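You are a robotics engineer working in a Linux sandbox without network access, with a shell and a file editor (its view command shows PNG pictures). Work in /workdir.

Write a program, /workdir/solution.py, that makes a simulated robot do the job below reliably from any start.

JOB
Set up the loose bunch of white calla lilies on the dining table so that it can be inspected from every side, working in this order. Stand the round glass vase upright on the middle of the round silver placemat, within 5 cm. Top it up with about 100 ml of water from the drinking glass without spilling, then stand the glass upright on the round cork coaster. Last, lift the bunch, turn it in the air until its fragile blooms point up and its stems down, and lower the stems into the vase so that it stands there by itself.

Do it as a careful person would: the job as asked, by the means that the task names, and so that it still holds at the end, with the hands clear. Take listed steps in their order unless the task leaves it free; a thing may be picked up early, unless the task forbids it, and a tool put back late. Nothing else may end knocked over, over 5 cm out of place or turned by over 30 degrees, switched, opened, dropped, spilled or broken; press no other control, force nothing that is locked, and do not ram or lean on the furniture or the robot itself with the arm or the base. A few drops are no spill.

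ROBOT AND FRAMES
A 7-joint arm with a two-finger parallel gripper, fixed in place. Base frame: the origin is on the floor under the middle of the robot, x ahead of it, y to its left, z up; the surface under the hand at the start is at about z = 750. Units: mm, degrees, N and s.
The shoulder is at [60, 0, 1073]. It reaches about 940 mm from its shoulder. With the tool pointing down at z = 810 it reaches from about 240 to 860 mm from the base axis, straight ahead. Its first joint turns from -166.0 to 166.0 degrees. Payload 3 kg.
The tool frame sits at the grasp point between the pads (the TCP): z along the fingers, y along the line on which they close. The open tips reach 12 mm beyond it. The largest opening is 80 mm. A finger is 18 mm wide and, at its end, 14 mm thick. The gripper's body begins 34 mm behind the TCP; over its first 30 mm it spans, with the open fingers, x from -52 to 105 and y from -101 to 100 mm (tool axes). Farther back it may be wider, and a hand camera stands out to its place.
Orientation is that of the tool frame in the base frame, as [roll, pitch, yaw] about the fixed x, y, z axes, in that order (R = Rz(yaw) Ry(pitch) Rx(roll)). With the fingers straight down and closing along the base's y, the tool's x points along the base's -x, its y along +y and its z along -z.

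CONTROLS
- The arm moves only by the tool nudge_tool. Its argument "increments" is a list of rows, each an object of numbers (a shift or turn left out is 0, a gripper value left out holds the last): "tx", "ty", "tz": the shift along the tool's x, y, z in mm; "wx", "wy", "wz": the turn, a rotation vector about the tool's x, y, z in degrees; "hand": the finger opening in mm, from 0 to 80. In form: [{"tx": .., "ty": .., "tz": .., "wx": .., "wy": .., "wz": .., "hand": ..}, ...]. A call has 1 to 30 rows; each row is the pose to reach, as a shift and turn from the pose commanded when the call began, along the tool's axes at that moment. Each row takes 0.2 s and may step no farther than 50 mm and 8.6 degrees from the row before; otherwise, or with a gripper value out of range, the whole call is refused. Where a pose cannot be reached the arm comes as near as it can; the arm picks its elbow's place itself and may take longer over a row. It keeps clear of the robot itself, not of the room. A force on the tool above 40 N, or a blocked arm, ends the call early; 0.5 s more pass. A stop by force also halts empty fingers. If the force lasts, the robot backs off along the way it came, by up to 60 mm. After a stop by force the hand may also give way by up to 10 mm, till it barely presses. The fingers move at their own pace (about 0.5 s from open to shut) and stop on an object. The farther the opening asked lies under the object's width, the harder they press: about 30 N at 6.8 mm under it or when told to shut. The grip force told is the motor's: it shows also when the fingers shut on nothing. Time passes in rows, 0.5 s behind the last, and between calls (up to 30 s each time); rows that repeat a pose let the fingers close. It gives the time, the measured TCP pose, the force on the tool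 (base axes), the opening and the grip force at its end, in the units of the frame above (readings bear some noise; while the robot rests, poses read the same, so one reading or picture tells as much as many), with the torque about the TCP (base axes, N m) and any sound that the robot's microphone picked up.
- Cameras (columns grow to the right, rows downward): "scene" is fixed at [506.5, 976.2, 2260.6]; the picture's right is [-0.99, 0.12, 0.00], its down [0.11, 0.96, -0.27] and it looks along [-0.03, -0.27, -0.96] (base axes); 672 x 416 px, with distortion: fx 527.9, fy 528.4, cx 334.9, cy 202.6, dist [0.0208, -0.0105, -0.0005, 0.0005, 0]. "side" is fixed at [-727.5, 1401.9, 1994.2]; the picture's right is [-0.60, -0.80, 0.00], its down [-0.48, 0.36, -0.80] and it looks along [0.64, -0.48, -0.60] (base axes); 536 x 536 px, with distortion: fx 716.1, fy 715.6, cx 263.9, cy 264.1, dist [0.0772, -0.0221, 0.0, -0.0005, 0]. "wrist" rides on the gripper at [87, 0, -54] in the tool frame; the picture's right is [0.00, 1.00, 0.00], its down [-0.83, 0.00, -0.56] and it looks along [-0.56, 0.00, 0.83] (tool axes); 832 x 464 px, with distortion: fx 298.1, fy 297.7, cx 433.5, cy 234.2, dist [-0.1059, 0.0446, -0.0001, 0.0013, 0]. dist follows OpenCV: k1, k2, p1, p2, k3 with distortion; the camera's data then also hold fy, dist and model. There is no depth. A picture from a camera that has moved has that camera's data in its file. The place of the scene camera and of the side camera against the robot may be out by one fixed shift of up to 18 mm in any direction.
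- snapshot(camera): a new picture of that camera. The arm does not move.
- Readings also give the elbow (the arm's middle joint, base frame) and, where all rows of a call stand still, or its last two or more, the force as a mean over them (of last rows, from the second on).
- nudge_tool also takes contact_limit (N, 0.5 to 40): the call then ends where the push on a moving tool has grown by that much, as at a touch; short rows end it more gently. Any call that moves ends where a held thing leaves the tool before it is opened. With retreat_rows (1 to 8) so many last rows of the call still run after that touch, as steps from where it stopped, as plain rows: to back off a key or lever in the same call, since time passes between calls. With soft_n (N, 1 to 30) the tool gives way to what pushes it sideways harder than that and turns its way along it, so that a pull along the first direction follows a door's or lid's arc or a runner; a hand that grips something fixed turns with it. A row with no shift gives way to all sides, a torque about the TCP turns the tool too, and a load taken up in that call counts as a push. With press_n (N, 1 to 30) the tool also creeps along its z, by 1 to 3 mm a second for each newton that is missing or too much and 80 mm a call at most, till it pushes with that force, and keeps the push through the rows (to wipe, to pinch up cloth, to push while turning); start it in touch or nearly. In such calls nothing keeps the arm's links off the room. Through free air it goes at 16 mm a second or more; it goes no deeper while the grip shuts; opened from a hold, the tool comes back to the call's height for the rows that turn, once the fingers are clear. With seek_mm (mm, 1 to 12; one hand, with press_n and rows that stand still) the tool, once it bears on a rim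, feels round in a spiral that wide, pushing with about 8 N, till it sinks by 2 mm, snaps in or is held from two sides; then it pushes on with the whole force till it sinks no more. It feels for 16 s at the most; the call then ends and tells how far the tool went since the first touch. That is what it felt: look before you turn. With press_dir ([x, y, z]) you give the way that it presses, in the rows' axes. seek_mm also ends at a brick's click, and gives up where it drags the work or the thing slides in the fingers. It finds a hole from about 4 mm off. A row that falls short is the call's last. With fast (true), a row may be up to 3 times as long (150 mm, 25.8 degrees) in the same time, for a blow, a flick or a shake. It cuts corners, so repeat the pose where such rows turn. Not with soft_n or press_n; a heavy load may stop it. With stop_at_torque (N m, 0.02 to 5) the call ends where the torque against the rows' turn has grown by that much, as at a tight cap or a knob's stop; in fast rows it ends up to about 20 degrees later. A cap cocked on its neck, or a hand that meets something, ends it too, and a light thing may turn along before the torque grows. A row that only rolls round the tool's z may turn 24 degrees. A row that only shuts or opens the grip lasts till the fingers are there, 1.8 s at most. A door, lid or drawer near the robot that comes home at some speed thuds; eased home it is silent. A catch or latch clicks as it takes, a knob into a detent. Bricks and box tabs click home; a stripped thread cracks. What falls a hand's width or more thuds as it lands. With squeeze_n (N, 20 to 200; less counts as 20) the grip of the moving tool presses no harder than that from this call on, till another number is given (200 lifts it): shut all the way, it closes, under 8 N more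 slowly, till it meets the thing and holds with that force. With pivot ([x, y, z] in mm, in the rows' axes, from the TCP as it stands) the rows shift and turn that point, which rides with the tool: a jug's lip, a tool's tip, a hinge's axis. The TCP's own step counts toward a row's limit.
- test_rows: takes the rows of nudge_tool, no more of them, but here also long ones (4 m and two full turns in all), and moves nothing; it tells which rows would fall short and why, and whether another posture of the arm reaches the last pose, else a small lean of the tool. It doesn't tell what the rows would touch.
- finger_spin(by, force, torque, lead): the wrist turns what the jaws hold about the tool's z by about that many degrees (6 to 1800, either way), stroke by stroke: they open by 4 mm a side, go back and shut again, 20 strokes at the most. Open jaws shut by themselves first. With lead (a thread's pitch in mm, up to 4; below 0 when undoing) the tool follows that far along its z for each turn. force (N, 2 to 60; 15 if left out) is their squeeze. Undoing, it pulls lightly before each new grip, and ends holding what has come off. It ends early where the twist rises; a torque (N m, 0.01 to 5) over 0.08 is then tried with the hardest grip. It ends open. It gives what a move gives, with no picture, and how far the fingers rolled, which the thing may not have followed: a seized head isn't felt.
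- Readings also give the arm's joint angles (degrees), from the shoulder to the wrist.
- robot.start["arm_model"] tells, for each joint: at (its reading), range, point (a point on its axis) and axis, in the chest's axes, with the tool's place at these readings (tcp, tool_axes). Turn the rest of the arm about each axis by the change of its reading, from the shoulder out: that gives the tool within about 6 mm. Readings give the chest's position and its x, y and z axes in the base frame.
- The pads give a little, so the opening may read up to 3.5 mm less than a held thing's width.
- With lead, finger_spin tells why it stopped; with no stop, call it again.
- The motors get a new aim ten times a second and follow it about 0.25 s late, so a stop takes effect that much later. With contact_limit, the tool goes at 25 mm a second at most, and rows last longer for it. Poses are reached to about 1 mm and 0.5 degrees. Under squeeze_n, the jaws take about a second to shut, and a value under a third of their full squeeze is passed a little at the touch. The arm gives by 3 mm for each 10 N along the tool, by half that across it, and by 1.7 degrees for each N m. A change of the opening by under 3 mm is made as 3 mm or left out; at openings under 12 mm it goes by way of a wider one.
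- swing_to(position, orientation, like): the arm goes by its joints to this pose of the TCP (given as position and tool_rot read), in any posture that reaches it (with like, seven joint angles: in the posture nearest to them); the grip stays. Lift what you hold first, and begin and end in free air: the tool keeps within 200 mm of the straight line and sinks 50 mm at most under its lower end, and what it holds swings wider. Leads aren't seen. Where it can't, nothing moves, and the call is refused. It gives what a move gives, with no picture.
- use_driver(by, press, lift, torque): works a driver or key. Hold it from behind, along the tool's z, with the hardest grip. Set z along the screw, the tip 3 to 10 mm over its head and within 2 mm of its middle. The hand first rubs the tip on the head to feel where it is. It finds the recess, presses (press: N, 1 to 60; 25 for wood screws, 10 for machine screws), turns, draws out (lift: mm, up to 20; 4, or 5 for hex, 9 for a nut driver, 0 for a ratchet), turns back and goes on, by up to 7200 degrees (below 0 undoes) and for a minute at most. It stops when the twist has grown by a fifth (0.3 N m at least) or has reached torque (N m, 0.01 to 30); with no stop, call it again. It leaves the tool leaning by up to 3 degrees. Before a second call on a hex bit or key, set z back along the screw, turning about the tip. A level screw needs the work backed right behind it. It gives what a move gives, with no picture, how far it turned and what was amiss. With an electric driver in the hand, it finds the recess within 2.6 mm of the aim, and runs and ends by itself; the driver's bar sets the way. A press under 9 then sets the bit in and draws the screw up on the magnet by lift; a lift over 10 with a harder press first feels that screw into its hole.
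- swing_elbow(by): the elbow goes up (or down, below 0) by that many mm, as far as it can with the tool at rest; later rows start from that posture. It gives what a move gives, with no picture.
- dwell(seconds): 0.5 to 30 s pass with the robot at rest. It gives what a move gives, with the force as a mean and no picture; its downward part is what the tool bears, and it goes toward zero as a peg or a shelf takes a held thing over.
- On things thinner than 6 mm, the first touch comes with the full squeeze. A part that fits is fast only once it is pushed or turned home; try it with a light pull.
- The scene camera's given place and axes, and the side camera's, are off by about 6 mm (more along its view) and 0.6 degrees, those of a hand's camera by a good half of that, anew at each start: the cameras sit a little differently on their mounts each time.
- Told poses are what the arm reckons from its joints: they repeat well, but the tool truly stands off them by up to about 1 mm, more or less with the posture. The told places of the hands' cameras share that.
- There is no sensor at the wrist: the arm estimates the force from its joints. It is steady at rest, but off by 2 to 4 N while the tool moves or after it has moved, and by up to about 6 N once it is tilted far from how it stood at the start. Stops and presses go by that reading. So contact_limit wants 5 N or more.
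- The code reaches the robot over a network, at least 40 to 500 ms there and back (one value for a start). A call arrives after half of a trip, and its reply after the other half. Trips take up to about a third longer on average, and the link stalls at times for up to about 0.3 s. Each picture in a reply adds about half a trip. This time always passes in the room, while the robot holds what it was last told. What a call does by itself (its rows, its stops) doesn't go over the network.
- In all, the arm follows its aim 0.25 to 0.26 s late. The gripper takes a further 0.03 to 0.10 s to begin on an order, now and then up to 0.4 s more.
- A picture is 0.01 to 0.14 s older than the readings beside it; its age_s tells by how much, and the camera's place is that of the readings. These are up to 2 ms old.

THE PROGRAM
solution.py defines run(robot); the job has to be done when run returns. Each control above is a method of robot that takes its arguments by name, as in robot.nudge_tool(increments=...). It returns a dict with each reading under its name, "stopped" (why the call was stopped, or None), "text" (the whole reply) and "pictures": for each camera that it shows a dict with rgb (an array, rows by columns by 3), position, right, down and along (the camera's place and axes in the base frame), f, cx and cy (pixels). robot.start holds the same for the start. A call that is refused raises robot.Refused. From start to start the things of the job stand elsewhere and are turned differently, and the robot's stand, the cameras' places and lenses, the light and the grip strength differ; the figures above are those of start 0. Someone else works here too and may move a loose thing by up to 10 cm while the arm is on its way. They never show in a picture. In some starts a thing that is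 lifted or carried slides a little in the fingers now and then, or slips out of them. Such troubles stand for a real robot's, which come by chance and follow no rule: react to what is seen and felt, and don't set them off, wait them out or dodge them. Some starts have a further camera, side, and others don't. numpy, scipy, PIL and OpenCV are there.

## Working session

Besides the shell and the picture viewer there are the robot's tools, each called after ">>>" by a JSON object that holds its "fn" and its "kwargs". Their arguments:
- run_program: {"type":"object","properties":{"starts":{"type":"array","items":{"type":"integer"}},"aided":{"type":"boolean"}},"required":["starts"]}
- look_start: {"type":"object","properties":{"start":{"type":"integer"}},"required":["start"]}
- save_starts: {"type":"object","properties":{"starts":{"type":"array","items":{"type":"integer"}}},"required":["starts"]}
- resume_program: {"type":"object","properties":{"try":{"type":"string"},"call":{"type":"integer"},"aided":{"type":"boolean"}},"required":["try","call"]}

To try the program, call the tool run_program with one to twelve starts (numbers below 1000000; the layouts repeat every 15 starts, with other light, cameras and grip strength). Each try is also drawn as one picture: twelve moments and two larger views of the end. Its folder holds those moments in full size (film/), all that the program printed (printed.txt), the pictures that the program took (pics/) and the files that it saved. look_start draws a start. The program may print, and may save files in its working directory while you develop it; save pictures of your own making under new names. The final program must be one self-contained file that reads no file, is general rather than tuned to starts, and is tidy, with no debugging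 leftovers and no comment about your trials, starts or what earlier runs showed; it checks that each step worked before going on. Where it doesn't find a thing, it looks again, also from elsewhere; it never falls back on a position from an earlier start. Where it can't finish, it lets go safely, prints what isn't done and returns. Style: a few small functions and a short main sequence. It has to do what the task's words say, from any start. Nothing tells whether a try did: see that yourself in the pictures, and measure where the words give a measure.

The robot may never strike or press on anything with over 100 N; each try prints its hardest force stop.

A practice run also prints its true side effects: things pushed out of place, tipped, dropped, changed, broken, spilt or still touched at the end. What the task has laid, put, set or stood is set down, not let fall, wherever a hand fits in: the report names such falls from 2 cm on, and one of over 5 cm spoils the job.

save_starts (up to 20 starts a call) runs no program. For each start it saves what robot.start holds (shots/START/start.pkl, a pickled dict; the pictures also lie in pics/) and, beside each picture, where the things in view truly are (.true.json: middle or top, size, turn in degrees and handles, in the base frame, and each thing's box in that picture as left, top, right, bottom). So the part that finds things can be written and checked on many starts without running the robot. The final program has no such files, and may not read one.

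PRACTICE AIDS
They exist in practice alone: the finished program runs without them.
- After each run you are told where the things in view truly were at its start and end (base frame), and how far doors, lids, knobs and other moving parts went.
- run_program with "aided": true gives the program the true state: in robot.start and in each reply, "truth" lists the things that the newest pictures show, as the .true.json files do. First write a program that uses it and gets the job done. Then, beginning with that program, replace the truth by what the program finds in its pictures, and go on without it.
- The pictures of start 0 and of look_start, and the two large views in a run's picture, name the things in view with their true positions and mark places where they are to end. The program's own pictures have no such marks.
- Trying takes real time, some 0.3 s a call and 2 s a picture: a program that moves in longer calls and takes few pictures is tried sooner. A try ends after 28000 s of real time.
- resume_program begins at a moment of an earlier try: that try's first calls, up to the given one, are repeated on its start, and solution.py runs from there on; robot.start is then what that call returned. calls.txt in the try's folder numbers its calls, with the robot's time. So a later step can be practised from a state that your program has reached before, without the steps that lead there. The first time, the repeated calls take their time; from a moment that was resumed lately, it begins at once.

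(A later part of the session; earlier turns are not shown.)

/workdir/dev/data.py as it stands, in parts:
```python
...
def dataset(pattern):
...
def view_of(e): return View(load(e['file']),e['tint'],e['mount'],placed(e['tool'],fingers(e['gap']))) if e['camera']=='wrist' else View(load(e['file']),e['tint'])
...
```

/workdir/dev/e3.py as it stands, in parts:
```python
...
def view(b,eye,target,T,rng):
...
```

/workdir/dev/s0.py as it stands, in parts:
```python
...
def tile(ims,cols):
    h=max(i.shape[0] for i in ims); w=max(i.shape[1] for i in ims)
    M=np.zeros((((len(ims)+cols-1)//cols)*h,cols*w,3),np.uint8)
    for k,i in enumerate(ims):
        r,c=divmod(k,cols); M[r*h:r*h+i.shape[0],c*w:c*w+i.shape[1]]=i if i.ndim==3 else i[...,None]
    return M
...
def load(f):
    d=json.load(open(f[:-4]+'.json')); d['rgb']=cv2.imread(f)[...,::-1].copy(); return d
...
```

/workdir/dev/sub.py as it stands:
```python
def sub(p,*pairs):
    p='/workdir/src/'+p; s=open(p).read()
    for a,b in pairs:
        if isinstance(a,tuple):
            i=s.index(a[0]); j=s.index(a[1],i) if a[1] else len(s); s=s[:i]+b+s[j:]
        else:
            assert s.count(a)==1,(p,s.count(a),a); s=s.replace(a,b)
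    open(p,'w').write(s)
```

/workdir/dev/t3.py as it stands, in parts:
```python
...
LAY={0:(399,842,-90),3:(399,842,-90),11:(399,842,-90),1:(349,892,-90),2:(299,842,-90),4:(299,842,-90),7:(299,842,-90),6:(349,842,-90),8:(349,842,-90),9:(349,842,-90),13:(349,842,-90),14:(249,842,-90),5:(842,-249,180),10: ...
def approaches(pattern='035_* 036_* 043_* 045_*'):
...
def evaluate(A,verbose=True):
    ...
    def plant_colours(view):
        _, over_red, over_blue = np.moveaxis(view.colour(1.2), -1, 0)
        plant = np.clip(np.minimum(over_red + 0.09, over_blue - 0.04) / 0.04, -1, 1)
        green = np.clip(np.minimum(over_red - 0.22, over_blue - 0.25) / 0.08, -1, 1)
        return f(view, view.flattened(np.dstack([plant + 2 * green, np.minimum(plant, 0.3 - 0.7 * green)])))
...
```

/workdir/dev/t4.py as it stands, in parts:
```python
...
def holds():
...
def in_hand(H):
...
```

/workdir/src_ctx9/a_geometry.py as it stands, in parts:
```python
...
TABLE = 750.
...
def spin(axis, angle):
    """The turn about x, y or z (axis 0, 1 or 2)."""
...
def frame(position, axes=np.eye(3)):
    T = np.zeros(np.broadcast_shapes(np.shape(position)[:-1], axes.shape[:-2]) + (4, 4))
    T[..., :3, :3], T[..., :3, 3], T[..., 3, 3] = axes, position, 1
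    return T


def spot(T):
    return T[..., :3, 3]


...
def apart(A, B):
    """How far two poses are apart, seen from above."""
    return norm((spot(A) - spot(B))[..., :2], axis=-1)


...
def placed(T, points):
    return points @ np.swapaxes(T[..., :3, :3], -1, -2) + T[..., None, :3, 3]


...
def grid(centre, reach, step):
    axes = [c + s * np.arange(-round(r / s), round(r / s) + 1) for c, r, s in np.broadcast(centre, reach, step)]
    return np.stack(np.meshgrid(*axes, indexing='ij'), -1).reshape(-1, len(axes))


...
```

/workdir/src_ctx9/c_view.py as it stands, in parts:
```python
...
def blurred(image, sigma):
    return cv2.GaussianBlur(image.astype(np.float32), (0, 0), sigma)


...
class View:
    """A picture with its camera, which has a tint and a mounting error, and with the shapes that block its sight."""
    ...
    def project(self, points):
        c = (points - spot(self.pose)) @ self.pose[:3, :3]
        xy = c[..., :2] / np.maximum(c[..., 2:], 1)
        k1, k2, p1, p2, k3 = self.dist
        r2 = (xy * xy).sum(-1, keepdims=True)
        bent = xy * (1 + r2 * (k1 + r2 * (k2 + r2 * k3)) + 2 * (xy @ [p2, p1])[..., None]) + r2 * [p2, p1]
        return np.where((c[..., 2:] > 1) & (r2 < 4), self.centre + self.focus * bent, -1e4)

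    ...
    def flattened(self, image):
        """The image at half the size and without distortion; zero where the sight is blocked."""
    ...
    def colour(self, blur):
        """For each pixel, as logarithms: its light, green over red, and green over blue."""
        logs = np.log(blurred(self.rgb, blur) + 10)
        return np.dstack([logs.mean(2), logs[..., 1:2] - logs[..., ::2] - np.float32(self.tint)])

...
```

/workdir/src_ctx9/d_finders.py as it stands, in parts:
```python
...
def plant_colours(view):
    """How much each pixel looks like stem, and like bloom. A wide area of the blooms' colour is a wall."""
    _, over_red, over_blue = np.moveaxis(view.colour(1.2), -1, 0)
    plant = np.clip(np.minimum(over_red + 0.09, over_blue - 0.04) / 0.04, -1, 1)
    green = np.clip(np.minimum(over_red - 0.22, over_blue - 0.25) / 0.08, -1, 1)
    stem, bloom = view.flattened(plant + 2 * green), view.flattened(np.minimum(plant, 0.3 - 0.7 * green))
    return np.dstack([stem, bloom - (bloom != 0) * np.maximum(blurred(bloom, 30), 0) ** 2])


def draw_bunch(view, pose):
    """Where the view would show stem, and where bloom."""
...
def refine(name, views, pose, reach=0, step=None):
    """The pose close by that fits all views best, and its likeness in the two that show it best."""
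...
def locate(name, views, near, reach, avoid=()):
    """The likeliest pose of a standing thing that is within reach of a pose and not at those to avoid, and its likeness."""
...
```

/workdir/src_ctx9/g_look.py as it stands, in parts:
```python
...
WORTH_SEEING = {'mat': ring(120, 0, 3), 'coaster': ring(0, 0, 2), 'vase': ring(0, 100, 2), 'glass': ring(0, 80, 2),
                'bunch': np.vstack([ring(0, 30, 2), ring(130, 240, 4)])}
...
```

View /workdir/pics/tile.png

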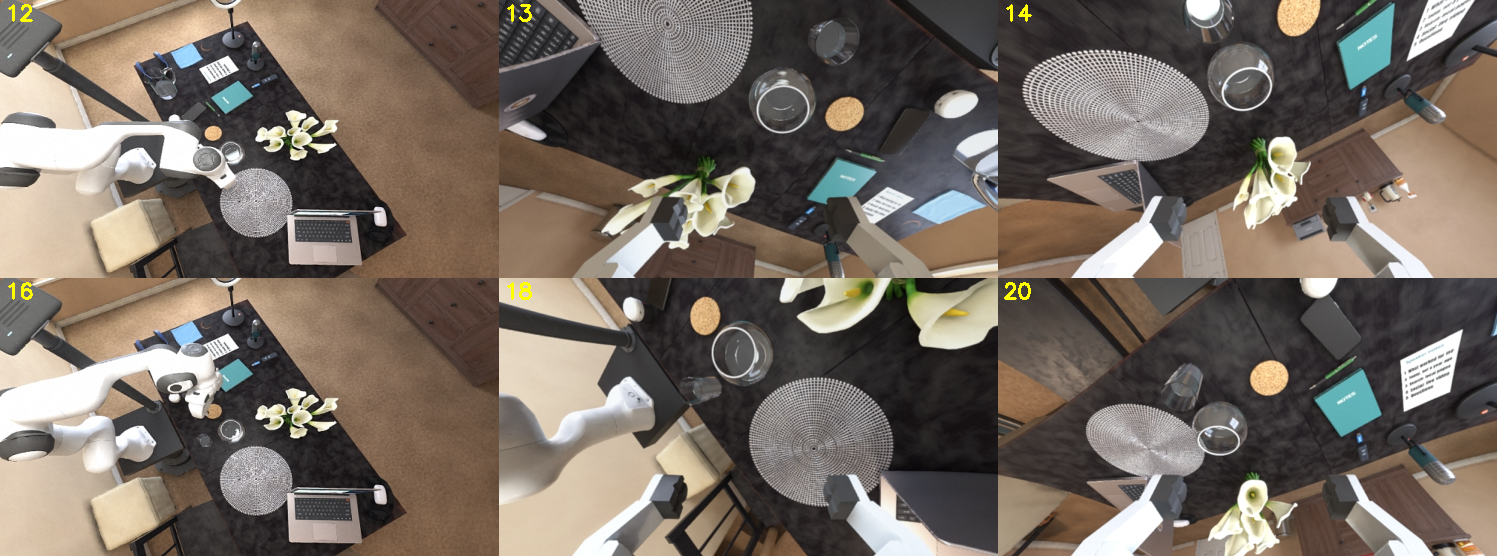

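```bash
cd /workdir; cat dev/s0.py; cat dev/t3.py; echo ------; cat dev/t4.py; ls runs | tr '\n' ' '; ls shots | tr '\n' ' '
```

```text
import glob
for f in sorted(glob.glob('/workdir/src/[a-y]_*.py')): exec(open(f).read())
warnings.simplefilter('ignore')
D=np.load('/workdir/dev/D3.npy').astype('f'); org=np.array([-300,-250,-60.])
def sdf(P): return ndimage.map_coordinates(D,((P-org)/2).reshape(-1,3).T,order=1,mode='nearest').reshape(P.shape[:-1])
def tile(ims,cols):
    h=max(i.shape[0] for i in ims); w=max(i.shape[1] for i in ims)
    M=np.zeros((((len(ims)+cols-1)//cols)*h,cols*w,3),np.uint8)
    for k,i in enumerate(ims):
        r,c=divmod(k,cols); M[r*h:r*h+i.shape[0],c*w:c*w+i.shape[1]]=i if i.ndim==3 else i[...,None]
    return M
import json,pickle,os
def load(f):
    d=json.load(open(f[:-4]+'.json')); d['rgb']=cv2.imread(f)[...,::-1].copy(); return d
def run_views(folder):
    L=pickle.load(open(folder+'/log.pkl','rb')); F=sorted(f for f in glob.glob(folder+'/pics/*.png') if not os.path.basename(f).startswith('000'))
    assert len(L)==len(F),(len(L),len(F))
    P=[load(f) for f in F]; errs=[mount_error(p) for p,e in zip(P,L) if e['camera']=='wrist' and e['gap']>79][:5]; m=np.median(errs,0)
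    for f,p,e in zip(F,P,L):
        e['file']=f; e['view']=View(p,m if e['camera']=='wrist' else (0,0,0)); e['tool']=frame(e['p'],Rotation.from_euler('xyz',e['rot'],degrees=True).as_matrix()); e['picture']=p
    return L
def true_of(e,name):
    t=e['truth'][name]; T=frame(np.r_[t['centre'][:2],TABLE if name not in('vase','glass') else t['foot_top_z'][0]],spin(2,t['yaw']))
    return T@frame([13,-1,0]) if name=='bunch' else T
def draw(im,view,P,col,closed=False,s=1):
    uv=view.project(P)*s
    if (uv>-3000).all(): cv2.polylines(im,[np.int32(uv*8)],closed,col,1,cv2.LINE_AA,3)
exec(open('/workdir/dev/data.py').read())
LAY={0:(399,842,-90),3:(399,842,-90),11:(399,842,-90),1:(349,892,-90),2:(299,842,-90),4:(299,842,-90),7:(299,842,-90),6:(349,842,-90),8:(349,842,-90),9:(349,842,-90),13:(349,842,-90),14:(249,842,-90),5:(842,-249,180),10:(842,-249,180),12:(408,249,0)}
def approaches(pattern='035_* 036_* 043_* 045_*'):
    L=dataset(pattern); out=[]
    for r in sorted({e['run'] for e in L}):
        E=[e for e in L if e['run']==r]; x,y,yaw=LAY[int(r.split('start')[1])%15]
        k=[i for i,e in enumerate(E) if e['tag']=='bunch']
        if not k: continue
        seq=[]
        for e in E[k[0]:]:
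            if not 24<e['gap']<28: break
            seq.append(e)
        if seq: out.append((r,frame([x,y,TABLE],spin(2,yaw))@frame([13,-1,0]),seq,E[k[0]-2:k[0]]))
        if r=='045_start57': out.append((r+'b',frame([400,259,TABLE],spin(2,18))@frame([13,-1,0]),E[102:104],E[100:102]))
    return out
def evaluate(A,verbose=True):
    single=[];final=[];W=[];S=[]
    for r,T,seq,before in A:
        views=[view_of(e) for e in before]; pose,s0=refine('bunch',views,T); w=0
        for e in seq:
            v=view_of(e); p,s=refine('bunch',[v],pose); single.append([apart(p,pose),s]); w=max(w,apart(p,pose))
            views=views[-2:]+[v]; pose,_=refine('bunch',views,p)
        stem=np.array([[47,40,122.]]) if r[9:11] not in('27','42','57') else np.array([[-15,52,123.]])
        d=(placed(pose,stem)-placed(T,stem))[0]; final.append([norm(d),abs(turn_of(pose[:3,:3]@T[:3,:3].T)[2]),s0]); W.append('%s:%.0f/%.0f'%(r[9:],w,norm(d)))
    single,final=np.array(single),np.array(final)
    print('single jump',np.percentile(single[:,0],[50,90,100]).round(1),'like',np.percentile(single[:,1],[0,10,50]).round(2),'final',np.percentile(final[:,0],[50,90,100]).round(1),'yaw',np.percentile(final[:,1],[50,90,100]).round(1),'above',np.percentile(final[:,2],[0,50]).round(2))
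    if verbose: print('   ',' '.join(W))
def variant(f):
    global plant_colours
    @lru_cache(12)
    def plant_colours(view):
        _, over_red, over_blue = np.moveaxis(view.colour(1.2), -1, 0)
        plant = np.clip(np.minimum(over_red + 0.09, over_blue - 0.04) / 0.04, -1, 1)
        green = np.clip(np.minimum(over_red - 0.22, over_blue - 0.25) / 0.08, -1, 1)
        return f(view, view.flattened(np.dstack([plant + 2 * green, np.minimum(plant, 0.3 - 0.7 * green)])))
def highpass(sigma,k=1):
    def f(view,c):
        c=c.copy(); seen=c[...,1]!=0
        m=blurred(c[...,1],sigma)/(blurred(seen,sigma)+1e-6)
        c[...,1]-=k*seen*np.maximum(m,0); return c
    return f
def level(w):
    def f(view,c):
        c=c.copy(); h,wd=c.shape[:2]
        xy=(np.dstack(np.meshgrid(np.arange(wd)*2,np.arange(h)*2))-view.centre)/view.focus
        up=(np.dstack([xy,np.ones((h,wd))])@view.pose[2,:3])>-0.15
        c[...,1]*=np.where(up,w,1); return c
    return f
VAR={'now':lambda v,c:c,'hp15':highpass(15),'hp30':highpass(30),'lev.3':level(.3),'lev0':level(0)}
if __name__=='__main__':
    A=approaches(); print(len(A))
    for k in sys.argv[1:]:
        variant(VAR[k]); t=time.time(); print(k,end=' '); evaluate(A); print('%.0fs'%(time.time()-t))
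------
exec(open('/workdir/dev/t3.py').read().rsplit("if __name__",1)[0])
def up_of(view,c):
    h,wd=c.shape[:2]
    xy=(np.dstack(np.meshgrid(np.arange(wd)*2,np.arange(h)*2))-view.centre)/view.focus
    return (np.dstack([xy,np.ones((h,wd))])@view.pose[2,:3])>-0.15
def hpup(view,c):
    c=c.copy(); c[...,1]-=up_of(view,c)*(c[...,1]!=0)*np.maximum(blurred(c[...,1],30),0); return c
def hpk(k):
    def f(view,c):
        c=c.copy(); c[...,1]-=k*(c[...,1]!=0)*np.maximum(blurred(c[...,1],30),0); return c
    return f
def hpsq(view,c):
    c=c.copy(); c[...,1]-=(c[...,1]!=0)*np.maximum(blurred(c[...,1],30),0)**2; return c
VAR.update(hpup=hpup,hpsq=hpsq)
WAYS=[stem_way(*g[1:])[0] for g in STEM_GRIPS]
def holds():
    out=[]
    for f in sorted(glob.glob('/workdir/runs/03[56]_*/log.pkl')+glob.glob('/workdir/runs/043*/log.pkl')):
        run=f.split('/')[3]; L=dataset(run); seq=[]
        for k,e in enumerate(L):
            if e['tag']=='bunch' and e['camera']=='wrist' and 7<e['gap']<16 and 'bunch' in e['truth']: seq.append(e)
            elif seq:
                if len(seq)>1: out.append(seq)
                seq=[]
    return out
def first_grip(e):
    g=inv(true_of(e,'bunch'))@e['tool']
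    return min(WAYS,key=lambda w: norm(turn_of(w[:3,:3].T@g[:3,:3])))
def in_hand(H):
    E=[];W=[]
    for seq in H:
        g0=g=first_grip(seq[0]); errs=[]
        for e in seq[:7]:
            v=view_of(e); g=grip_on_bunch(v,e['tool'],g); pose=e['tool']@inv(g); T=e['truth']['bunch']
            errs.append(np.r_[norm(placed(pose,np.array([[-13,1,153]]))[0]-T['centre']),abs(np.degrees(np.arccos(min(1,pose[2,2])))-T['tilt']),norm(spot(g)-spot(g0)),like_bunch(v,pose[None],0)[0]])
        E+=errs; W.append('%s:%.0f/%.0f/%.0f'%(seq[0]['run'][9:],*np.max(errs,0)[:3]))
    E=np.array(E); print('mean',E.mean(0).round(2),'p95',np.percentile(E,95,0).round(1),'max',E.max(0).round(1),'minlike',np.sort(E[:,3])[:5].round(2)); print('   ',' '.join(W))
H=holds(); A=approaches()
exec(open('/workdir/src/d_finders.py').read().replace('likeness > 0.5 else grip','likeness > 0.3 else grip'))
for k in sys.argv[1:]:
    variant(VAR[k]); print(k,end=' '); in_hand(H)
    if k in('hpup','hpsq'): evaluate(A)
002_start0 003_start12 003_start14 004_start12 004_start5 005_start8 006_start12 007_start5 008_start12 009_start8 010_start7 011_start7 012_start5 013_start5 014_start1 015_start1 016_start1 017_start5 018_start1 019_start1 020_start1 021_start0 021_start12 021_start14 021_start5 022_start0 023_start0 024_start0 025_start0 026_start0 027_start0 028_start0 029_start1 029_start10 029_start12 029_start13 029_start14 029_start2 030_start12 031_start0 032_start16 032_start20 032_start27 032_start29 034_start11 034_start3 034_start4 034_start6 034_start9 035_start11 035_start15 035_start17 035_start18 035_start19 035_start21 035_start3 035_start9 036_start18 036_start22 036_start23 036_start25 036_start27 036_start42 037_start22 038_start22 043_start22 043_start27 043_start29 043_start31 043_start32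 043_start35 043_start43 043_start44 044_start22 045_start45 045_start46 045_start47 045_start48 045_start49 045_start50 045_start51 045_start52 045_start53 045_start54 045_start55 045_start57 046_start49 047_start49 048_start22 049_start22 050_start22 051_start22 052_start22 053_start22 054_start56 054_start58 054_start59 054_start60 054_start61 054_start62 054_start63 054_start64 054_start65 054_start66 054_start67 054_start72 0 1 10 102 11 12 13 14 15 16 17 18 19 2 20 21 22 23 24 25 26 27 28 29 3 4 42 5 57 6 7 72 8 87 9 
```

```bash
cd /workdir; export OMP_NUM_THREADS=1 OPENBLAS_NUM_THREADS=1; cat > dev/v1.py <<'EOF'
exec(open('/workdir/dev/t3.py').read().rsplit("if __name__",1)[0])
def overviews(pattern='035_* 036_* 043_* 045_* 054_*'):
    L=dataset(pattern); out=[]
    for r in sorted({e['run'] for e in L}):
        E=[e for e in L if e['run']==r]; x,y,yaw=LAY[int(r.split('start')[1])%15]; T=frame([x,y,TABLE],spin(2,yaw))@frame([13,-1,0])
        k=[i for i,e in enumerate(E) if e['tag']=='bunch']; E=E[:k[0]] if k else E
        W=[]
        for e in E:
            if e['camera']=='wrist' and e['gap']>40 and e['p'][2]>1020:
                v=View(dict(load(e['file'])),e['tint'],e['mount']); uv=v.project(placed(T,WORTH_SEEING['bunch']))
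                if ((uv>[60,10])&(uv<[780,330])).all(): W.append(e)
        out.append((r,T,W[-4:],[e for e in E if e['camera']=='scene'][-1]))
    return out
if __name__=='__main__':
    O=overviews(); pickle.dump(O,open('/tmp/overviews.pkl','wb')); rows=[]
    for r,T,W,S in O:
        sc=[refine('bunch',[view_of(e)],T)[1] for e in W+[S]]
        v=view_of(W[-1]); d=draw_bunch(v,T)[...,1]>0; c=v.flattened(v.colour(1.2))[d]; m=v.flattened(v.rgb.astype('f'))[d]
        print(r,np.round(sc,2),'tint',W[0]['tint'].round(2),'bloom',np.percentile(c[:,1],[25,50,75]).round(2),np.percentile(c[:,2],[25,50,75]).round(2),'sat %.2f'%(m.max(1)>245).mean())
EOF
timeout 560 python3 dev/v1.py
```

```text
035_start11 [0.61 0.61 0.6  0.68 0.53] tint [-0.08  0.02] bloom [-0.01  0.01  0.02] [0.09 0.15 0.21] sat 0.12
035_start15 [0.66 0.77 0.65 0.8  0.13] tint [ 0.01 -0.06] bloom [-0.    0.01  0.02] [0.08 0.12 0.16] sat 0.28
035_start17 [0.52 0.8  0.53 0.81 0.25] tint [-0.02 -0.01] bloom [-0.    0.01  0.02] [0.09 0.13 0.2 ] sat 0.00
035_start18 [0.66 0.69 0.73 0.72 0.49] tint [-0.02 -0.02] bloom [-0.    0.    0.01] [0.08 0.13 0.18] sat 0.00
035_start19 [0.67 0.61 0.51 0.74 0.47] tint [-0.09  0.01] bloom [-0.    0.01  0.03] [0.09 0.13 0.18] sat 0.00
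035_start21 [0.55 0.59 0.68 0.67 0.26] tint [-0.03 -0.02] bloom [0.   0.01 0.03] [0.08 0.13 0.19] sat 0.00
035_start3 [0.61 0.66 0.57 0.73 0.57] tint [-0.03 -0.02] bloom [-0.01  0.    0.02] [0.1  0.15 0.2 ] sat 0.00
035_start9 [0.7  0.73 0.75 0.48] tint [-0.01 -0.04] bloom [0.   0.01 0.02] [0.09 0.12 0.16] sat 0.00
036_start18 [0.61 0.7  0.64 0.68 0.49] tint [-0.02 -0.02] bloom [-0.03 -0.02 -0.  ] [0.12 0.18 0.24] sat 0.00
036_start22 [0.34 0.49 0.48 0.64 0.45] tint [-0.09  0.04] bloom [0.01 0.02 0.04] [0.07 0.12 0.17] sat 0.16
036_start23 [0.7  0.74 0.64 0.66 0.45] tint [-0.   -0.03] bloom [-0.    0.01  0.02] [0.08 0.13 0.2 ] sat 0.07
036_start25 [0.71 0.4  0.64 0.59 0.34] tint [-0.05 -0.  ] bloom [-0.    0.01  0.04] [0.06 0.13 0.18] sat 0.42
036_start27 [0.71 0.69 0.66 0.74 0.37] tint [-0.03 -0.01] bloom [-0.01  0.    0.01] [0.09 0.13 0.18] sat 0.00
036_start42 [0.75 0.7  0.7  0.7  0.53] tint [-0.05 -0.01] bloom [-0.02  0.    0.01] [0.1  0.15 0.22] sat 0.00
043_start22 [0.43 0.76 0.5  0.12 0.42] tint [-0.09  0.04] bloom [0.03 0.08 0.09] [-0.02  0.04  0.12] sat 0.67
043_start27 [0.69 0.72 0.7  0.74 0.21] tint [-0.03 -0.01] bloom [-0.01  0.01  0.02] [0.07 0.12 0.18] sat 0.00
043_start29 [0.45 0.58 0.49 0.48 0.58] tint [-0.09  0.03] bloom [0.01 0.03 0.04] [0.04 0.08 0.14] sat 0.00
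043_start31 [0.71 0.67 0.66 0.68 0.63] tint [-0.01 -0.04] bloom [-0.02 -0.    0.02] [0.1  0.15 0.22] sat 0.00
043_start32 [0.64 0.68 0.45] tint [-0.06 -0.  ] bloom [-0.01 -0.    0.02] [0.1  0.16 0.22] sat 0.26
043_start35 [0.62 0.7  0.81 0.56 0.5 ] tint [-0.05  0.01] bloom [-0.01  0.01  0.02] [0.09 0.15 0.23] sat 0.01
043_start43 [0.66 0.67 0.72 0.65 0.56] tint [-0.02 -0.01] bloom [-0.01  0.01  0.02] [0.08 0.13 0.19] sat 0.01
043_start44 [0.75 0.53 0.6  0.63 0.13] tint [-0.04 -0.02] bloom [-0.01  0.    0.03] [0.08 0.14 0.2 ] sat 0.32
045_start45 [0.55 0.44 0.67 0.54 0.54] tint [-0.04  0.02] bloom [0.   0.01 0.03] [0.07 0.12 0.17] sat 0.15
045_start46 [0.53 0.75 0.47 0.68 0.25] tint [-0.05  0.03] bloom [0.01 0.02 0.03] [0.08 0.12 0.18] sat 0.00
045_start47 [0.6  0.52 0.68 0.52 0.54] tint [-0.04  0.01] bloom [0.02 0.03 0.04] [0.05 0.09 0.15] sat 0.23
045_start48 [0.68 0.65 0.6  0.65 0.59] tint [-0.04  0.  ] bloom [0.   0.01 0.03] [0.06 0.11 0.16] sat 0.38
045_start49 [0.63 0.66 0.6  0.69 0.47] tint [-0.01 -0.02] bloom [0.01 0.01 0.02] [0.08 0.11 0.16] sat 0.10
045_start50 [0.61 0.73 0.7  0.63 0.48] tint [-0.02  0.01] bloom [-0.01  0.01  0.02] [0.08 0.12 0.17] sat 0.12
045_start51 [0.67 0.68 0.6  0.79 0.39] tint [-0.04 -0.02] bloom [-0.01  0.01  0.03] [0.09 0.13 0.2 ] sat 0.00
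045_start52 [0.66 0.7  0.71 0.69 0.66] tint [-0.02 -0.01] bloom [0.   0.01 0.02] [0.07 0.11 0.17] sat 0.13
045_start53 [0.68 0.71 0.65 0.68 0.61] tint [-0.05 -0.01] bloom [-0.01  0.    0.02] [0.1  0.15 0.22] sat 0.01
045_start54 [0.68 0.58 0.73 0.62 0.66] tint [-0.02 -0.02] bloom [0.01 0.03 0.04] [0.05 0.09 0.14] sat 0.06
045_start55 [0.63 0.67 0.67 0.62 0.42] tint [-0.11  0.04] bloom [0.01 0.03 0.07] [0.05 0.09 0.15] sat 0.50
045_start57 [0.71 0.77 0.68 0.81 0.29] tint [-0.06  0.01] bloom [-0.    0.01  0.02] [0.09 0.13 0.19] sat 0.01
054_start56 [0.7  0.75 0.72 0.76 0.44] tint [ 0.02 -0.05] bloom [-0.    0.    0.01] [0.1  0.13 0.19] sat 0.00
054_start58 [0.65 0.68 0.64 0.68 0.5 ] tint [-0.06 -0.03] bloom [-0.01  0.    0.02] [0.09 0.13 0.2 ] sat 0.30
054_start59 [0.73 0.46 0.6  0.62 0.64] tint [-0.01  0.  ] bloom [0.01 0.02 0.03] [0.05 0.1  0.15] sat 0.33
054_start60 [0.64 0.53 0.62 0.52] tint [-0.02  0.  ] bloom [-0.01  0.01  0.02] [0.05 0.11 0.17] sat 0.00
054_start61 [0.62 0.63 0.61 0.6  0.42] tint [-0.04  0.02] bloom [0.01 0.02 0.03] [0.05 0.09 0.15] sat 0.00
054_start62 [0.68 0.61 0.69 0.38] tint [-0.11  0.07] bloom [0.   0.02 0.04] [0.06 0.11 0.17] sat 0.38
054_start63 [0.25 0.42 0.28 0.35 0.25] tint [-0.06  0.02] bloom [-0.01  0.04  0.06] [0.01 0.11 0.19] sat 0.57
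054_start64 [0.47 0.35 0.44 0.65 0.27] tint [-0.04  0.04] bloom [0.01 0.02 0.03] [0.06 0.11 0.16] sat 0.00
054_start65 [0.66 0.81 0.66 0.67 0.52] tint [-0.   -0.03] bloom [-0.03 -0.01 -0.  ] [0.14 0.19 0.26] sat 0.01
054_start66 [0.62 0.41 0.42 0.71 0.45] tint [-0.06  0.04] bloom [0.   0.02 0.03] [0.08 0.12 0.16] sat 0.00
054_start67 [0.66 0.68 0.7  0.76 0.52] tint [-0.03 -0.04] bloom [-0.01  0.    0.01] [0.1  0.14 0.2 ] sat 0.00
054_start72 [0.73 0.83 0.57 0.67 0.49] tint [-0.03  0.01] bloom [-0.    0.01  0.02] [0.08 0.12 0.16] sat 0.00
```

```bash
cd /workdir; export OMP_NUM_THREADS=1 OPENBLAS_NUM_THREADS=1; cat > dev/v2.py <<'EOF'
exec(open('/workdir/dev/t3.py').read().rsplit("if __name__",1)[0])
O=pickle.load(open('/tmp/overviews.pkl','rb')); ims=[]
for r,T,W,S in O:
    for want in sys.argv[1:]:
        if r==want.split(':')[0]:
            e=(W+[S])[int(want.split(':')[1])]; v=view_of(e); c=plant_colours(v); d=draw_bunch(v,T)
            a=np.uint8(v.flattened(v.rgb.astype('f')))[...,::-1]
            b=np.uint8(np.dstack([0*c[...,0],np.clip(c[...,0],0,3)*85,np.clip(c[...,1]+1,0,2)*127]))
            g=a.copy(); g[d[...,1]>0]=g[d[...,1]>0]//2+np.uint8([0,0,127]); g[d[...,0]>0]=g[d[...,0]>0]//2+np.uint8([127,0,0])
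            ims+=[a,b,g]; print(e['file'],e['tint'])
cv2.imwrite('/workdir/pics/tile.png',tile(ims,3))
EOF
python3 dev/v2.py 054_start63:0 054_start63:3 054_start64:1 054_start66:1 035_start15:4
```

```text
/workdir/runs/035_start15/pics/040_scene.png [-0.0227892  -0.05131432]
/workdir/runs/054_start63/pics/066_wrist.png [-0.06242319  0.02281562]
/workdir/runs/054_start63/pics/208_wrist.png [-0.06242319  0.02281562]
/workdir/runs/054_start64/pics/249_wrist.png [-0.04028078  0.03575293]
/workdir/runs/054_start66/pics/109_wrist.png [-0.0608333   0.03928224]
```

View /workdir/pics/tile.png

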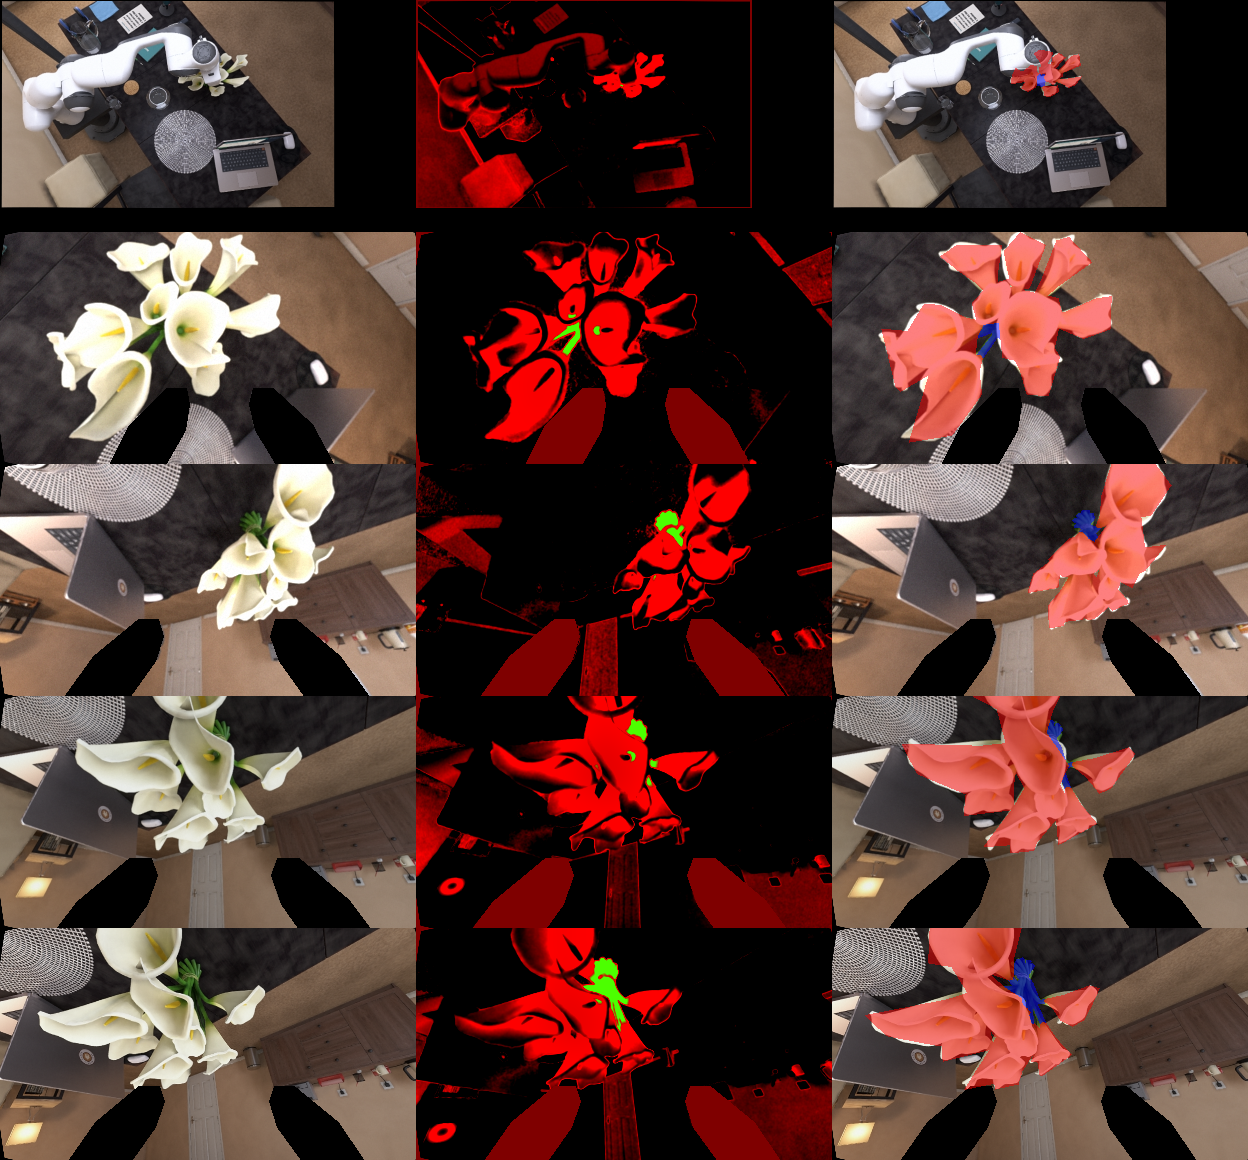

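```bash
cd /workdir; export OMP_NUM_THREADS=1 OPENBLAS_NUM_THREADS=1; cat > dev/v3.py <<'EOF'
exec(open('/workdir/dev/t3.py').read().rsplit("if __name__",1)[0])
O=[o for o in pickle.load(open('/tmp/overviews.pkl','rb')) if o[0]!='043_start22']
def variant(tb=0.04,w=0.04,sat=None,lim=245,low=-1):
    global plant_colours
    @lru_cache(12)
    def plant_colours(view):
        light, over_red, over_blue = np.moveaxis(view.colour(1.2), -1, 0)
        plant = np.clip(np.minimum(over_red + 0.09, over_blue - tb) / w, -1, 1)
        if sat is not None: plant=np.where(blurred(view.rgb,1.2).max(2)>lim,np.where(over_red>-0.09,np.maximum(plant,sat),plant),plant)
        green = np.clip(np.minimum(over_red - 0.22, over_blue - 0.25) / 0.08, -1, 1)
        stem, bloom = view.flattened(plant + 2 * green), view.flattened(np.minimum(plant, 0.3 - 0.7 * green))
        return np.dstack([stem, bloom - (bloom != 0) * np.maximum(blurred(bloom, 30), 0) ** 2])
def scores():
    tr=[];sc=[];fa=[];fs=[];er=[]
    for r,T,W,S in O:
        V=[view_of(e) for e in W[-2:]]; p,s=refine('bunch',V,T); tr.append(s); er.append(apart(p,T))
        fa.append(locate('bunch',V,T,600,[frame(spot(T)+d) for d in grid(0,[90,90,0],45)])[1])
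        v=view_of(S); sc.append(refine('bunch',[v],T)[1])
    print('true',np.sort(tr)[[0,1,2,4,22]].round(2),'false',np.sort(fa)[[-1,-2,-3,-5]].round(2),'scene',np.sort(sc)[[0,2,4,22]].round(2),'err',np.percentile(er,[50,90,100]).round(1),flush=True)
A=approaches('036_* 043_* 045_* 054_*')
for a in sys.argv[1:]:
    eval('variant(%s)'%a); print(a,end=' '); scores(); evaluate(A,False)
EOF
(timeout 570 python3 dev/v3.py "" "sat=0.3" "tb=0.02,sat=0.3" > /tmp/o1.txt 2>&1 &) ; sleep 1; timeout 570 python3 dev/v3.py "tb=0.02" "tb=0.02,w=0.06,sat=0.3" "tb=0.03,sat=0.6,lim=250" > /tmp/o2.txt 2>&1; cat /tmp/o1.txt /tmp/o2.txt
```

```text
 true [0.31 0.49 0.54 0.56 0.66] false [0.68 0.67 0.67 0.37] scene [0.13 0.21 0.25 0.48] err [1.7 2.7 5.7]
single jump [2.1 4.  8.6] like [0.42 0.6  0.75] final [1.9 4.3 5.2] yaw [0.5 0.9 1.4] above [0.26 0.65]
sat=0.3 true [0.49 0.54 0.56 0.59 0.67] false [0.69 0.67 0.67 0.42] scene [0.14 0.25 0.28 0.48] err [1.7 2.6 5.7]
single jump [1.7 3.8 7.5] like [0.49 0.6  0.75] final [1.6 4.3 5.2] yaw [0.5 0.9 1.4] above [0.33 0.66]
tb=0.02,sat=0.3 true [0.62 0.63 0.63 0.65 0.69] false [0.72 0.68 0.67 0.42] scene [0.19 0.32 0.33 0.52] err [1.7 2.6 5.7]
single jump [1.7 3.8 6.5] like [0.46 0.6  0.77] final [1.5 4.3 4.9] yaw [0.5 0.9 1.4] above [0.35 0.69]
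tb=0.02 true [0.44 0.62 0.63 0.63 0.69] false [0.72 0.68 0.67 0.42] scene [0.19 0.29 0.3  0.52] err [1.7 2.7 5.7]
single jump [1.7 3.8 6.5] like [0.45 0.61 0.77] final [1.6 4.3 5.2] yaw [0.5 0.9 1.4] above [0.29 0.68]
tb=0.02,w=0.06,sat=0.3 true [0.58 0.59 0.61 0.61 0.67] false [0.69 0.67 0.65 0.41] scene [0.19 0.32 0.33 0.51] err [1.7 2.7 5.7]
single jump [1.7 3.8 7.5] like [0.48 0.6  0.75] final [1.5 4.3 5.2] yaw [0.5 0.9 1.4] above [0.34 0.66]
tb=0.03,sat=0.6,lim=250 true [0.56 0.6  0.6  0.63 0.69] false [0.71 0.68 0.68 0.65] scene [0.16 0.29 0.3  0.5 ] err [1.7 2.6 5.7]
single jump [2.1 3.8 7.5] like [0.47 0.6  0.76] final [1.5 4.3 4.9] yaw [0.5 0.9 1.4] above [0.35 0.68]
```

```bash
cd /workdir; export OMP_NUM_THREADS=1 OPENBLAS_NUM_THREADS=1; cp src/d_finders.py /tmp/d_old.py; cat > /tmp/e2.py <<'EOF'
exec(open('/workdir/dev/sub.py').read())
sub('d_finders.py',
('''    """How much each pixel looks like stem, and like bloom. A wide area of the blooms' colour is a wall."""
    _, over_red, over_blue = np.moveaxis(view.colour(1.2), -1, 0)
    plant = np.clip(np.minimum(over_red + 0.09, over_blue - 0.04) / 0.04, -1, 1)
''','''    """How much each pixel looks like stem, and like bloom. Glare may be bloom; a wide area of its colour is a wall."""
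    _, over_red, over_blue = np.moveaxis(view.colour(1.2), -1, 0)
    cream = np.maximum(over_blue - 0.02, np.where(blurred(view.rgb, 1.2).max(2) > 245, np.float32(0.012), np.float32(-1)))
    plant = np.clip(np.minimum(over_red + 0.09, cream) / 0.04, -1, 1)
'''))
EOF
grep -q 'Glare may be bloom' src/d_finders.py || python3 /tmp/e2.py
cat > dev/v4.py <<'EOF'
exec(open('/workdir/dev/t4.py').read().split("H=holds()")[0])
H=holds(); in_hand(H)
O=[o for o in pickle.load(open('/tmp/overviews.pkl','rb')) if o[0]!='043_start22']
for r,T,W,S in O:
    V=[view_of(e) for e in W[-2:]]; p,s=locate('bunch',V,T,600,[frame(spot(T)+d) for d in grid(0,[90,90,0],45)])
    if s>0.38: print(r,'other peak',round(s,2),'off',apart(p,T).round())
EOF
timeout 560 python3 dev/v4.py
```

```text
mean [2.22 0.69 0.72 0.71] p95 [5.  1.6 2.9 0.8] max [ 6.4  2.8 17.4  0.9] minlike [0.37 0.4  0.41 0.43 0.45]
    11:3/2/0 15:4/1/0 17:2/0/0 18:3/1/0 19:2/1/0 21:3/1/0 3:2/1/0 9:1/1/0 18:3/2/0 22:3/1/7 23:4/2/0 25:4/1/0 27:5/2/0 42:4/2/3 22:4/1/17 27:6/3/0 29:5/1/0 31:2/1/0 32:2/1/0 35:3/1/0 43:3/1/0 44:1/1/0
035_start15 other peak 0.42 off 55.0
043_start31 other peak 0.67 off 1.0
043_start35 other peak 0.68 off 6.0
043_start43 other peak 0.72 off 1.0
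045_start48 other peak 0.65 off 2.0
045_start55 other peak 0.42 off 37.0
```

View /workdir/runs/054_start66/film.png

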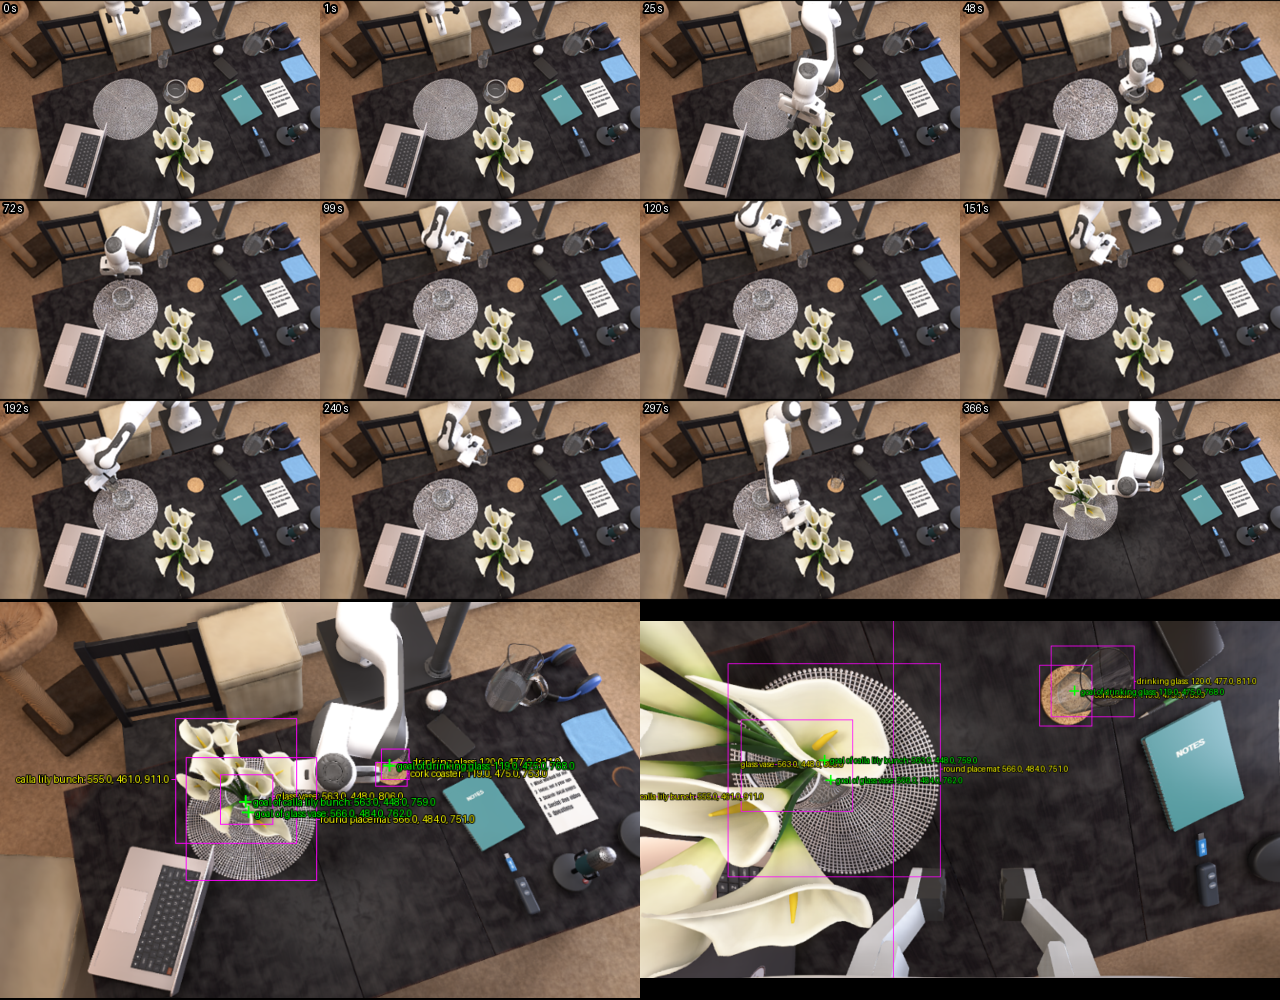

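```bash
cd /workdir; python3 - <<'EOF'
import json
for i in (6,12,5,0,14,1):
  for t in json.load(open(f'shots/{i}/pics/000_scene.true.json'))['things']:
    if 'lap' in t['name'] or 'lid' in t['name']: print(i,{k:v for k,v in t.items()})
EOF
head -c 1500 runs/054_start66/calls.txt; tail -n 75 runs/054_start66/calls.txt | cut -c1-160 | head -20; ls dev; cat dev/k13.py
```

```text
12 {'name': 'slide clicker', 'centre': [300.0, -200.0, 759.0], 'size': [105.0, 34.0, 18.0], 'yaw': 0.0, 'tilt': 0, 'foot_top_z': [750.0, 768.0], 'box': [297, 62, 319, 86]}
1 0.1 s snapshot
2 0.4 s snapshot
3 0.5 s snapshot
4 0.8 s snapshot
5 1.1 s snapshot
6 4.4 s swing_to
7 4.5 s snapshot
8 6.3 s swing_to
9 6.4 s snapshot
10 11.2 s swing_to
11 11.3 s snapshot
12 14.8 s swing_to
13 16.4 s swing_to
14 18.1 s swing_to
15 18.2 s snapshot
16 19.1 s snapshot
17 21.8 s swing_to
18 21.9 s snapshot
19 23.6 s swing_to
20 23.7 s snapshot
21 25.3 s snapshot
22 27.5 s swing_to
23 29.2 s swing_to
24 31.0 s swing_to
25 32.4 s nudge_tool
26 33.2 s nudge_tool
27 33.3 s snapshot
28 36.1 s nudge_tool
29 36.2 s snapshot
30 38.5 s nudge_tool
31 38.6 s snapshot
32 39.5 s nudge_tool
33 41.9 s nudge_tool
34 47.9 s nudge_tool
35 49.1 s nudge_tool
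36 50.9 s nudge_tool
37 52.7 s nudge_tool
38 54.5 s nudge_tool
39 56.2 s nudge_tool
40 58.0 s nudge_tool
41 59.9 s nudge_tool
42 61.7 s nudge_tool
43 64.4 s nudge_tool
44 66.0 s nudge_tool
45 67.4 s nudge_tool
46 69.2 s nudge_tool
47 71.5 s nudge_tool
48 73.2 s swing_to
49 73.2 s snapshot
50 74.9 s swing_to
51 76.4 s swing_to
52 76.5 s snapshot
53 78.5 s swing_to
54 80.1 s swing_to
55 80.2 s snapshot
56 81.8 s swing_to
57 81.8 s snapshot
58 84.1 s nudge_tool
59 88.8 s swing_to
60 90.4 s swing_to
61 91.9 s swing_to
62 93.4 s swing_to
63 94.2 s nudge_tool
64 94.3 s snapshot
65 98.8 s nudge_tool
66 98.9 s snapshot
67 101.3 s nudge_tool
68 101.4 s snapshot
69 102.3 s nudge_tool
70 106.0 s nudge_tool
71 107.4 s nudge_tool
72 107.5 s snapshot
73 109.7 s nudge_tool
74 109.7 s snapshot
75 111.4 s nudge_tool
76 112.8 s nudge_tool
77 1179 252.9 s nudge_tool
180 253.0 s snapshot
181 256.9 s nudge_tool
182 258.2 s nudge_tool
183 260.0 s nudge_tool
184 262.0 s nudge_tool
185 265.6 s nudge_tool
186 267.8 s swing_to
187 267.8 s snapshot
188 269.5 s swing_to
189 271.0 s swing_to
190 272.5 s swing_to
191 272.6 s snapshot
192 274.8 s swing_to
193 274.9 s snapshot
194 276.8 s swing_to
195 278.6 s swing_to
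196 278.7 s snapshot
197 282.1 s swing_to
198 283.7 s swing_to
D2.npy
D3.npy
arm.py
b1.py
b2.py
b3.py
b4.py
b5.py
b6.py
b7.py
b8.py
b9.py
base.py
body.py
build.sh
bunch.npz
bunch.py
bunch2.npz
cal.py
cam.py
cams.pkl
common.py
crop.py
crops.png
data.py
e1.py
e10.py
e11.py
e12.py
e13.py
e14.py
e15.py
e2.py
e3.py
e4.py
e5.py
e6.py
e7.py
e8.py
e9.py
f1.py
f2.py
f3.py
f4.py
fake.py
fl.pkl
flowers2.npy
g1.py
g2.py
g3.py
g4.py
g5.py
g6.py
g7.py
g8.py
glass.py
gr.pkl
h1.py
ih.py
k1.py
k10.py
k11.py
k12.py
k13.py
k14.py
k2.py
k3.py
k4.py
k5.py
k6.py
k7.py
k8.py
k9.py
kin.py
l1.py
list.py
m.png
m1.py
m10.py
m11.py
m2.png
m2.py
m3.py
m4.py
m5.py
m6.py
m7.py
m8.py
m9.py
m_scene.png
m_side.png
m_wrist.png
model.pkl
mont.py
n1.py
n2.py
n3.py
n4.py
n5.py
n6.py
o1.py
o2.py
o3.py
ov.png
ov.py
p1.py
p2.py
p3.py
p4.py
pics.py
plan.py
q1.py
q2.py
r1.py
r2.py
ring.py
s0.py
s1.py
s2.py
s3.py
s4.py
s5.py
s6.py
setfl.py
slips.py
sub.py
t.py
t1.py
t2.py
t3.py
t4.py
t5.py
t6.py
t7.py
u1.py
u2.py
v1.py
v2.py
v3.py
v4.py
v5.py
w1.py
w2.py
w3.py
x1.py
x2.py
xp.py
exec(open('/workdir/dev/data.py').read())
def to_laptop(L):
    a=np.array([210,316.]); u=unit(np.array([-286,167.])); v=np.array([u[1],-u[0]]); d=L[...,:2]-a; s,t=d@u,d@v-(252-np.clip(L[...,2],0,252))*.21
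    out=np.stack([np.maximum(-s,s-331),np.maximum(-t,t-8),L[...,2]-252]); return np.where(out.max(0)<0,out.max(0),norm(np.maximum(out,0),axis=0))
def room_of(i,clutter=True):
    S,P=shot(i); p=S['pictures']['scene']; room=Room(spot(P['vase'])-SHOULDER,P)
    if clutter: room.clutter=[Clutter(View(p,tint_of(p)),np.array(S['joint angles']),P)]
    return room
def top(o): return max(o,key=lambda x:x[0]) if o else (0,None,None)
def lap(room,B,q,way,load=None):
    path=path_along(way); Q,_=track(q,path); f=lambda P:to_laptop((P-spot(B))@B[:3,:3])
    r=[(f(arm_balls(Q))-RADII).min(),f(placed(path,HAND)).min()]
    if load: r.append(f(placed(path@inv(load[1]),bloom_points(np.linspace(.2,1,6),[1],4))).min())
    return np.round(r).astype(int)
if __name__=='__main__':
  for i in map(int,sys.argv[1].split(',')):
    room=room_of(i); B=room['bunch']; t=time.time(); print('%2d'%i,end=' ')
    c,q,(vase,way)=top(plan_vase(room)); goal=vase_goal(room); q0=track(q,path_along(vase@way[::-1]))[0][-1]; carry=carry_to_mat(room,q0[None],vase,way[0])[2]
    print('vase %.1f'%c,lap(room,B,q0,[*(carry@way[0]),*(goal@way)]),end=' | '); room.things['vase']=goal
    c,q,plan=top(plan_glass(room,Water()))
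    if plan:
        glass,way=plan; q0=track(q,path_along(glass@way[::-1]))[0][-1]; cp,(carry,az,sw)=best_of(pours(room,q0[None],glass),12); cs,(c2,g2)=best_of(set_downs(room,q0[None],glass),12)
        print('glass %.1f az %d pour %d/%d %.1f down %d %.1f'%(c,bearing(glass[:3,0]),az,sw,cp[0],bearing(g2[:3,0]),cs[0]),lap(room,B,q0,[*carry,*[pouring(facing(goal,az),t,sw) for t in (24,50,80)]]@way[0]),end=' | ')
    else: print('NO GLASS',end=' | ')
    room.things['glass']=raised(room['coaster'],6)
    c,q,plan=top(plan_bunch(room))
    if plan:
        way=plan[1]; q0=track(q,path_along(B@way[::-1]))[0][-1]; cs,carry=best_of(seatings(room,q0[None],way),20)
        print('bunch %.1f grip %d seat %d %.1f'%(c,bearing(-way[0][:3,2]),bearing(carry[-1][:3,0])-bearing(B[:3,0]),cs[0]),lap(room,B,q0,[*(carry@way[0]),*(carry[-1]@way)]),lap(room,B,q0,carry@way[0],('bunch',way[0]))[2],end=' ')
    print('%.0fs'%(time.time()-t),flush=True)
```

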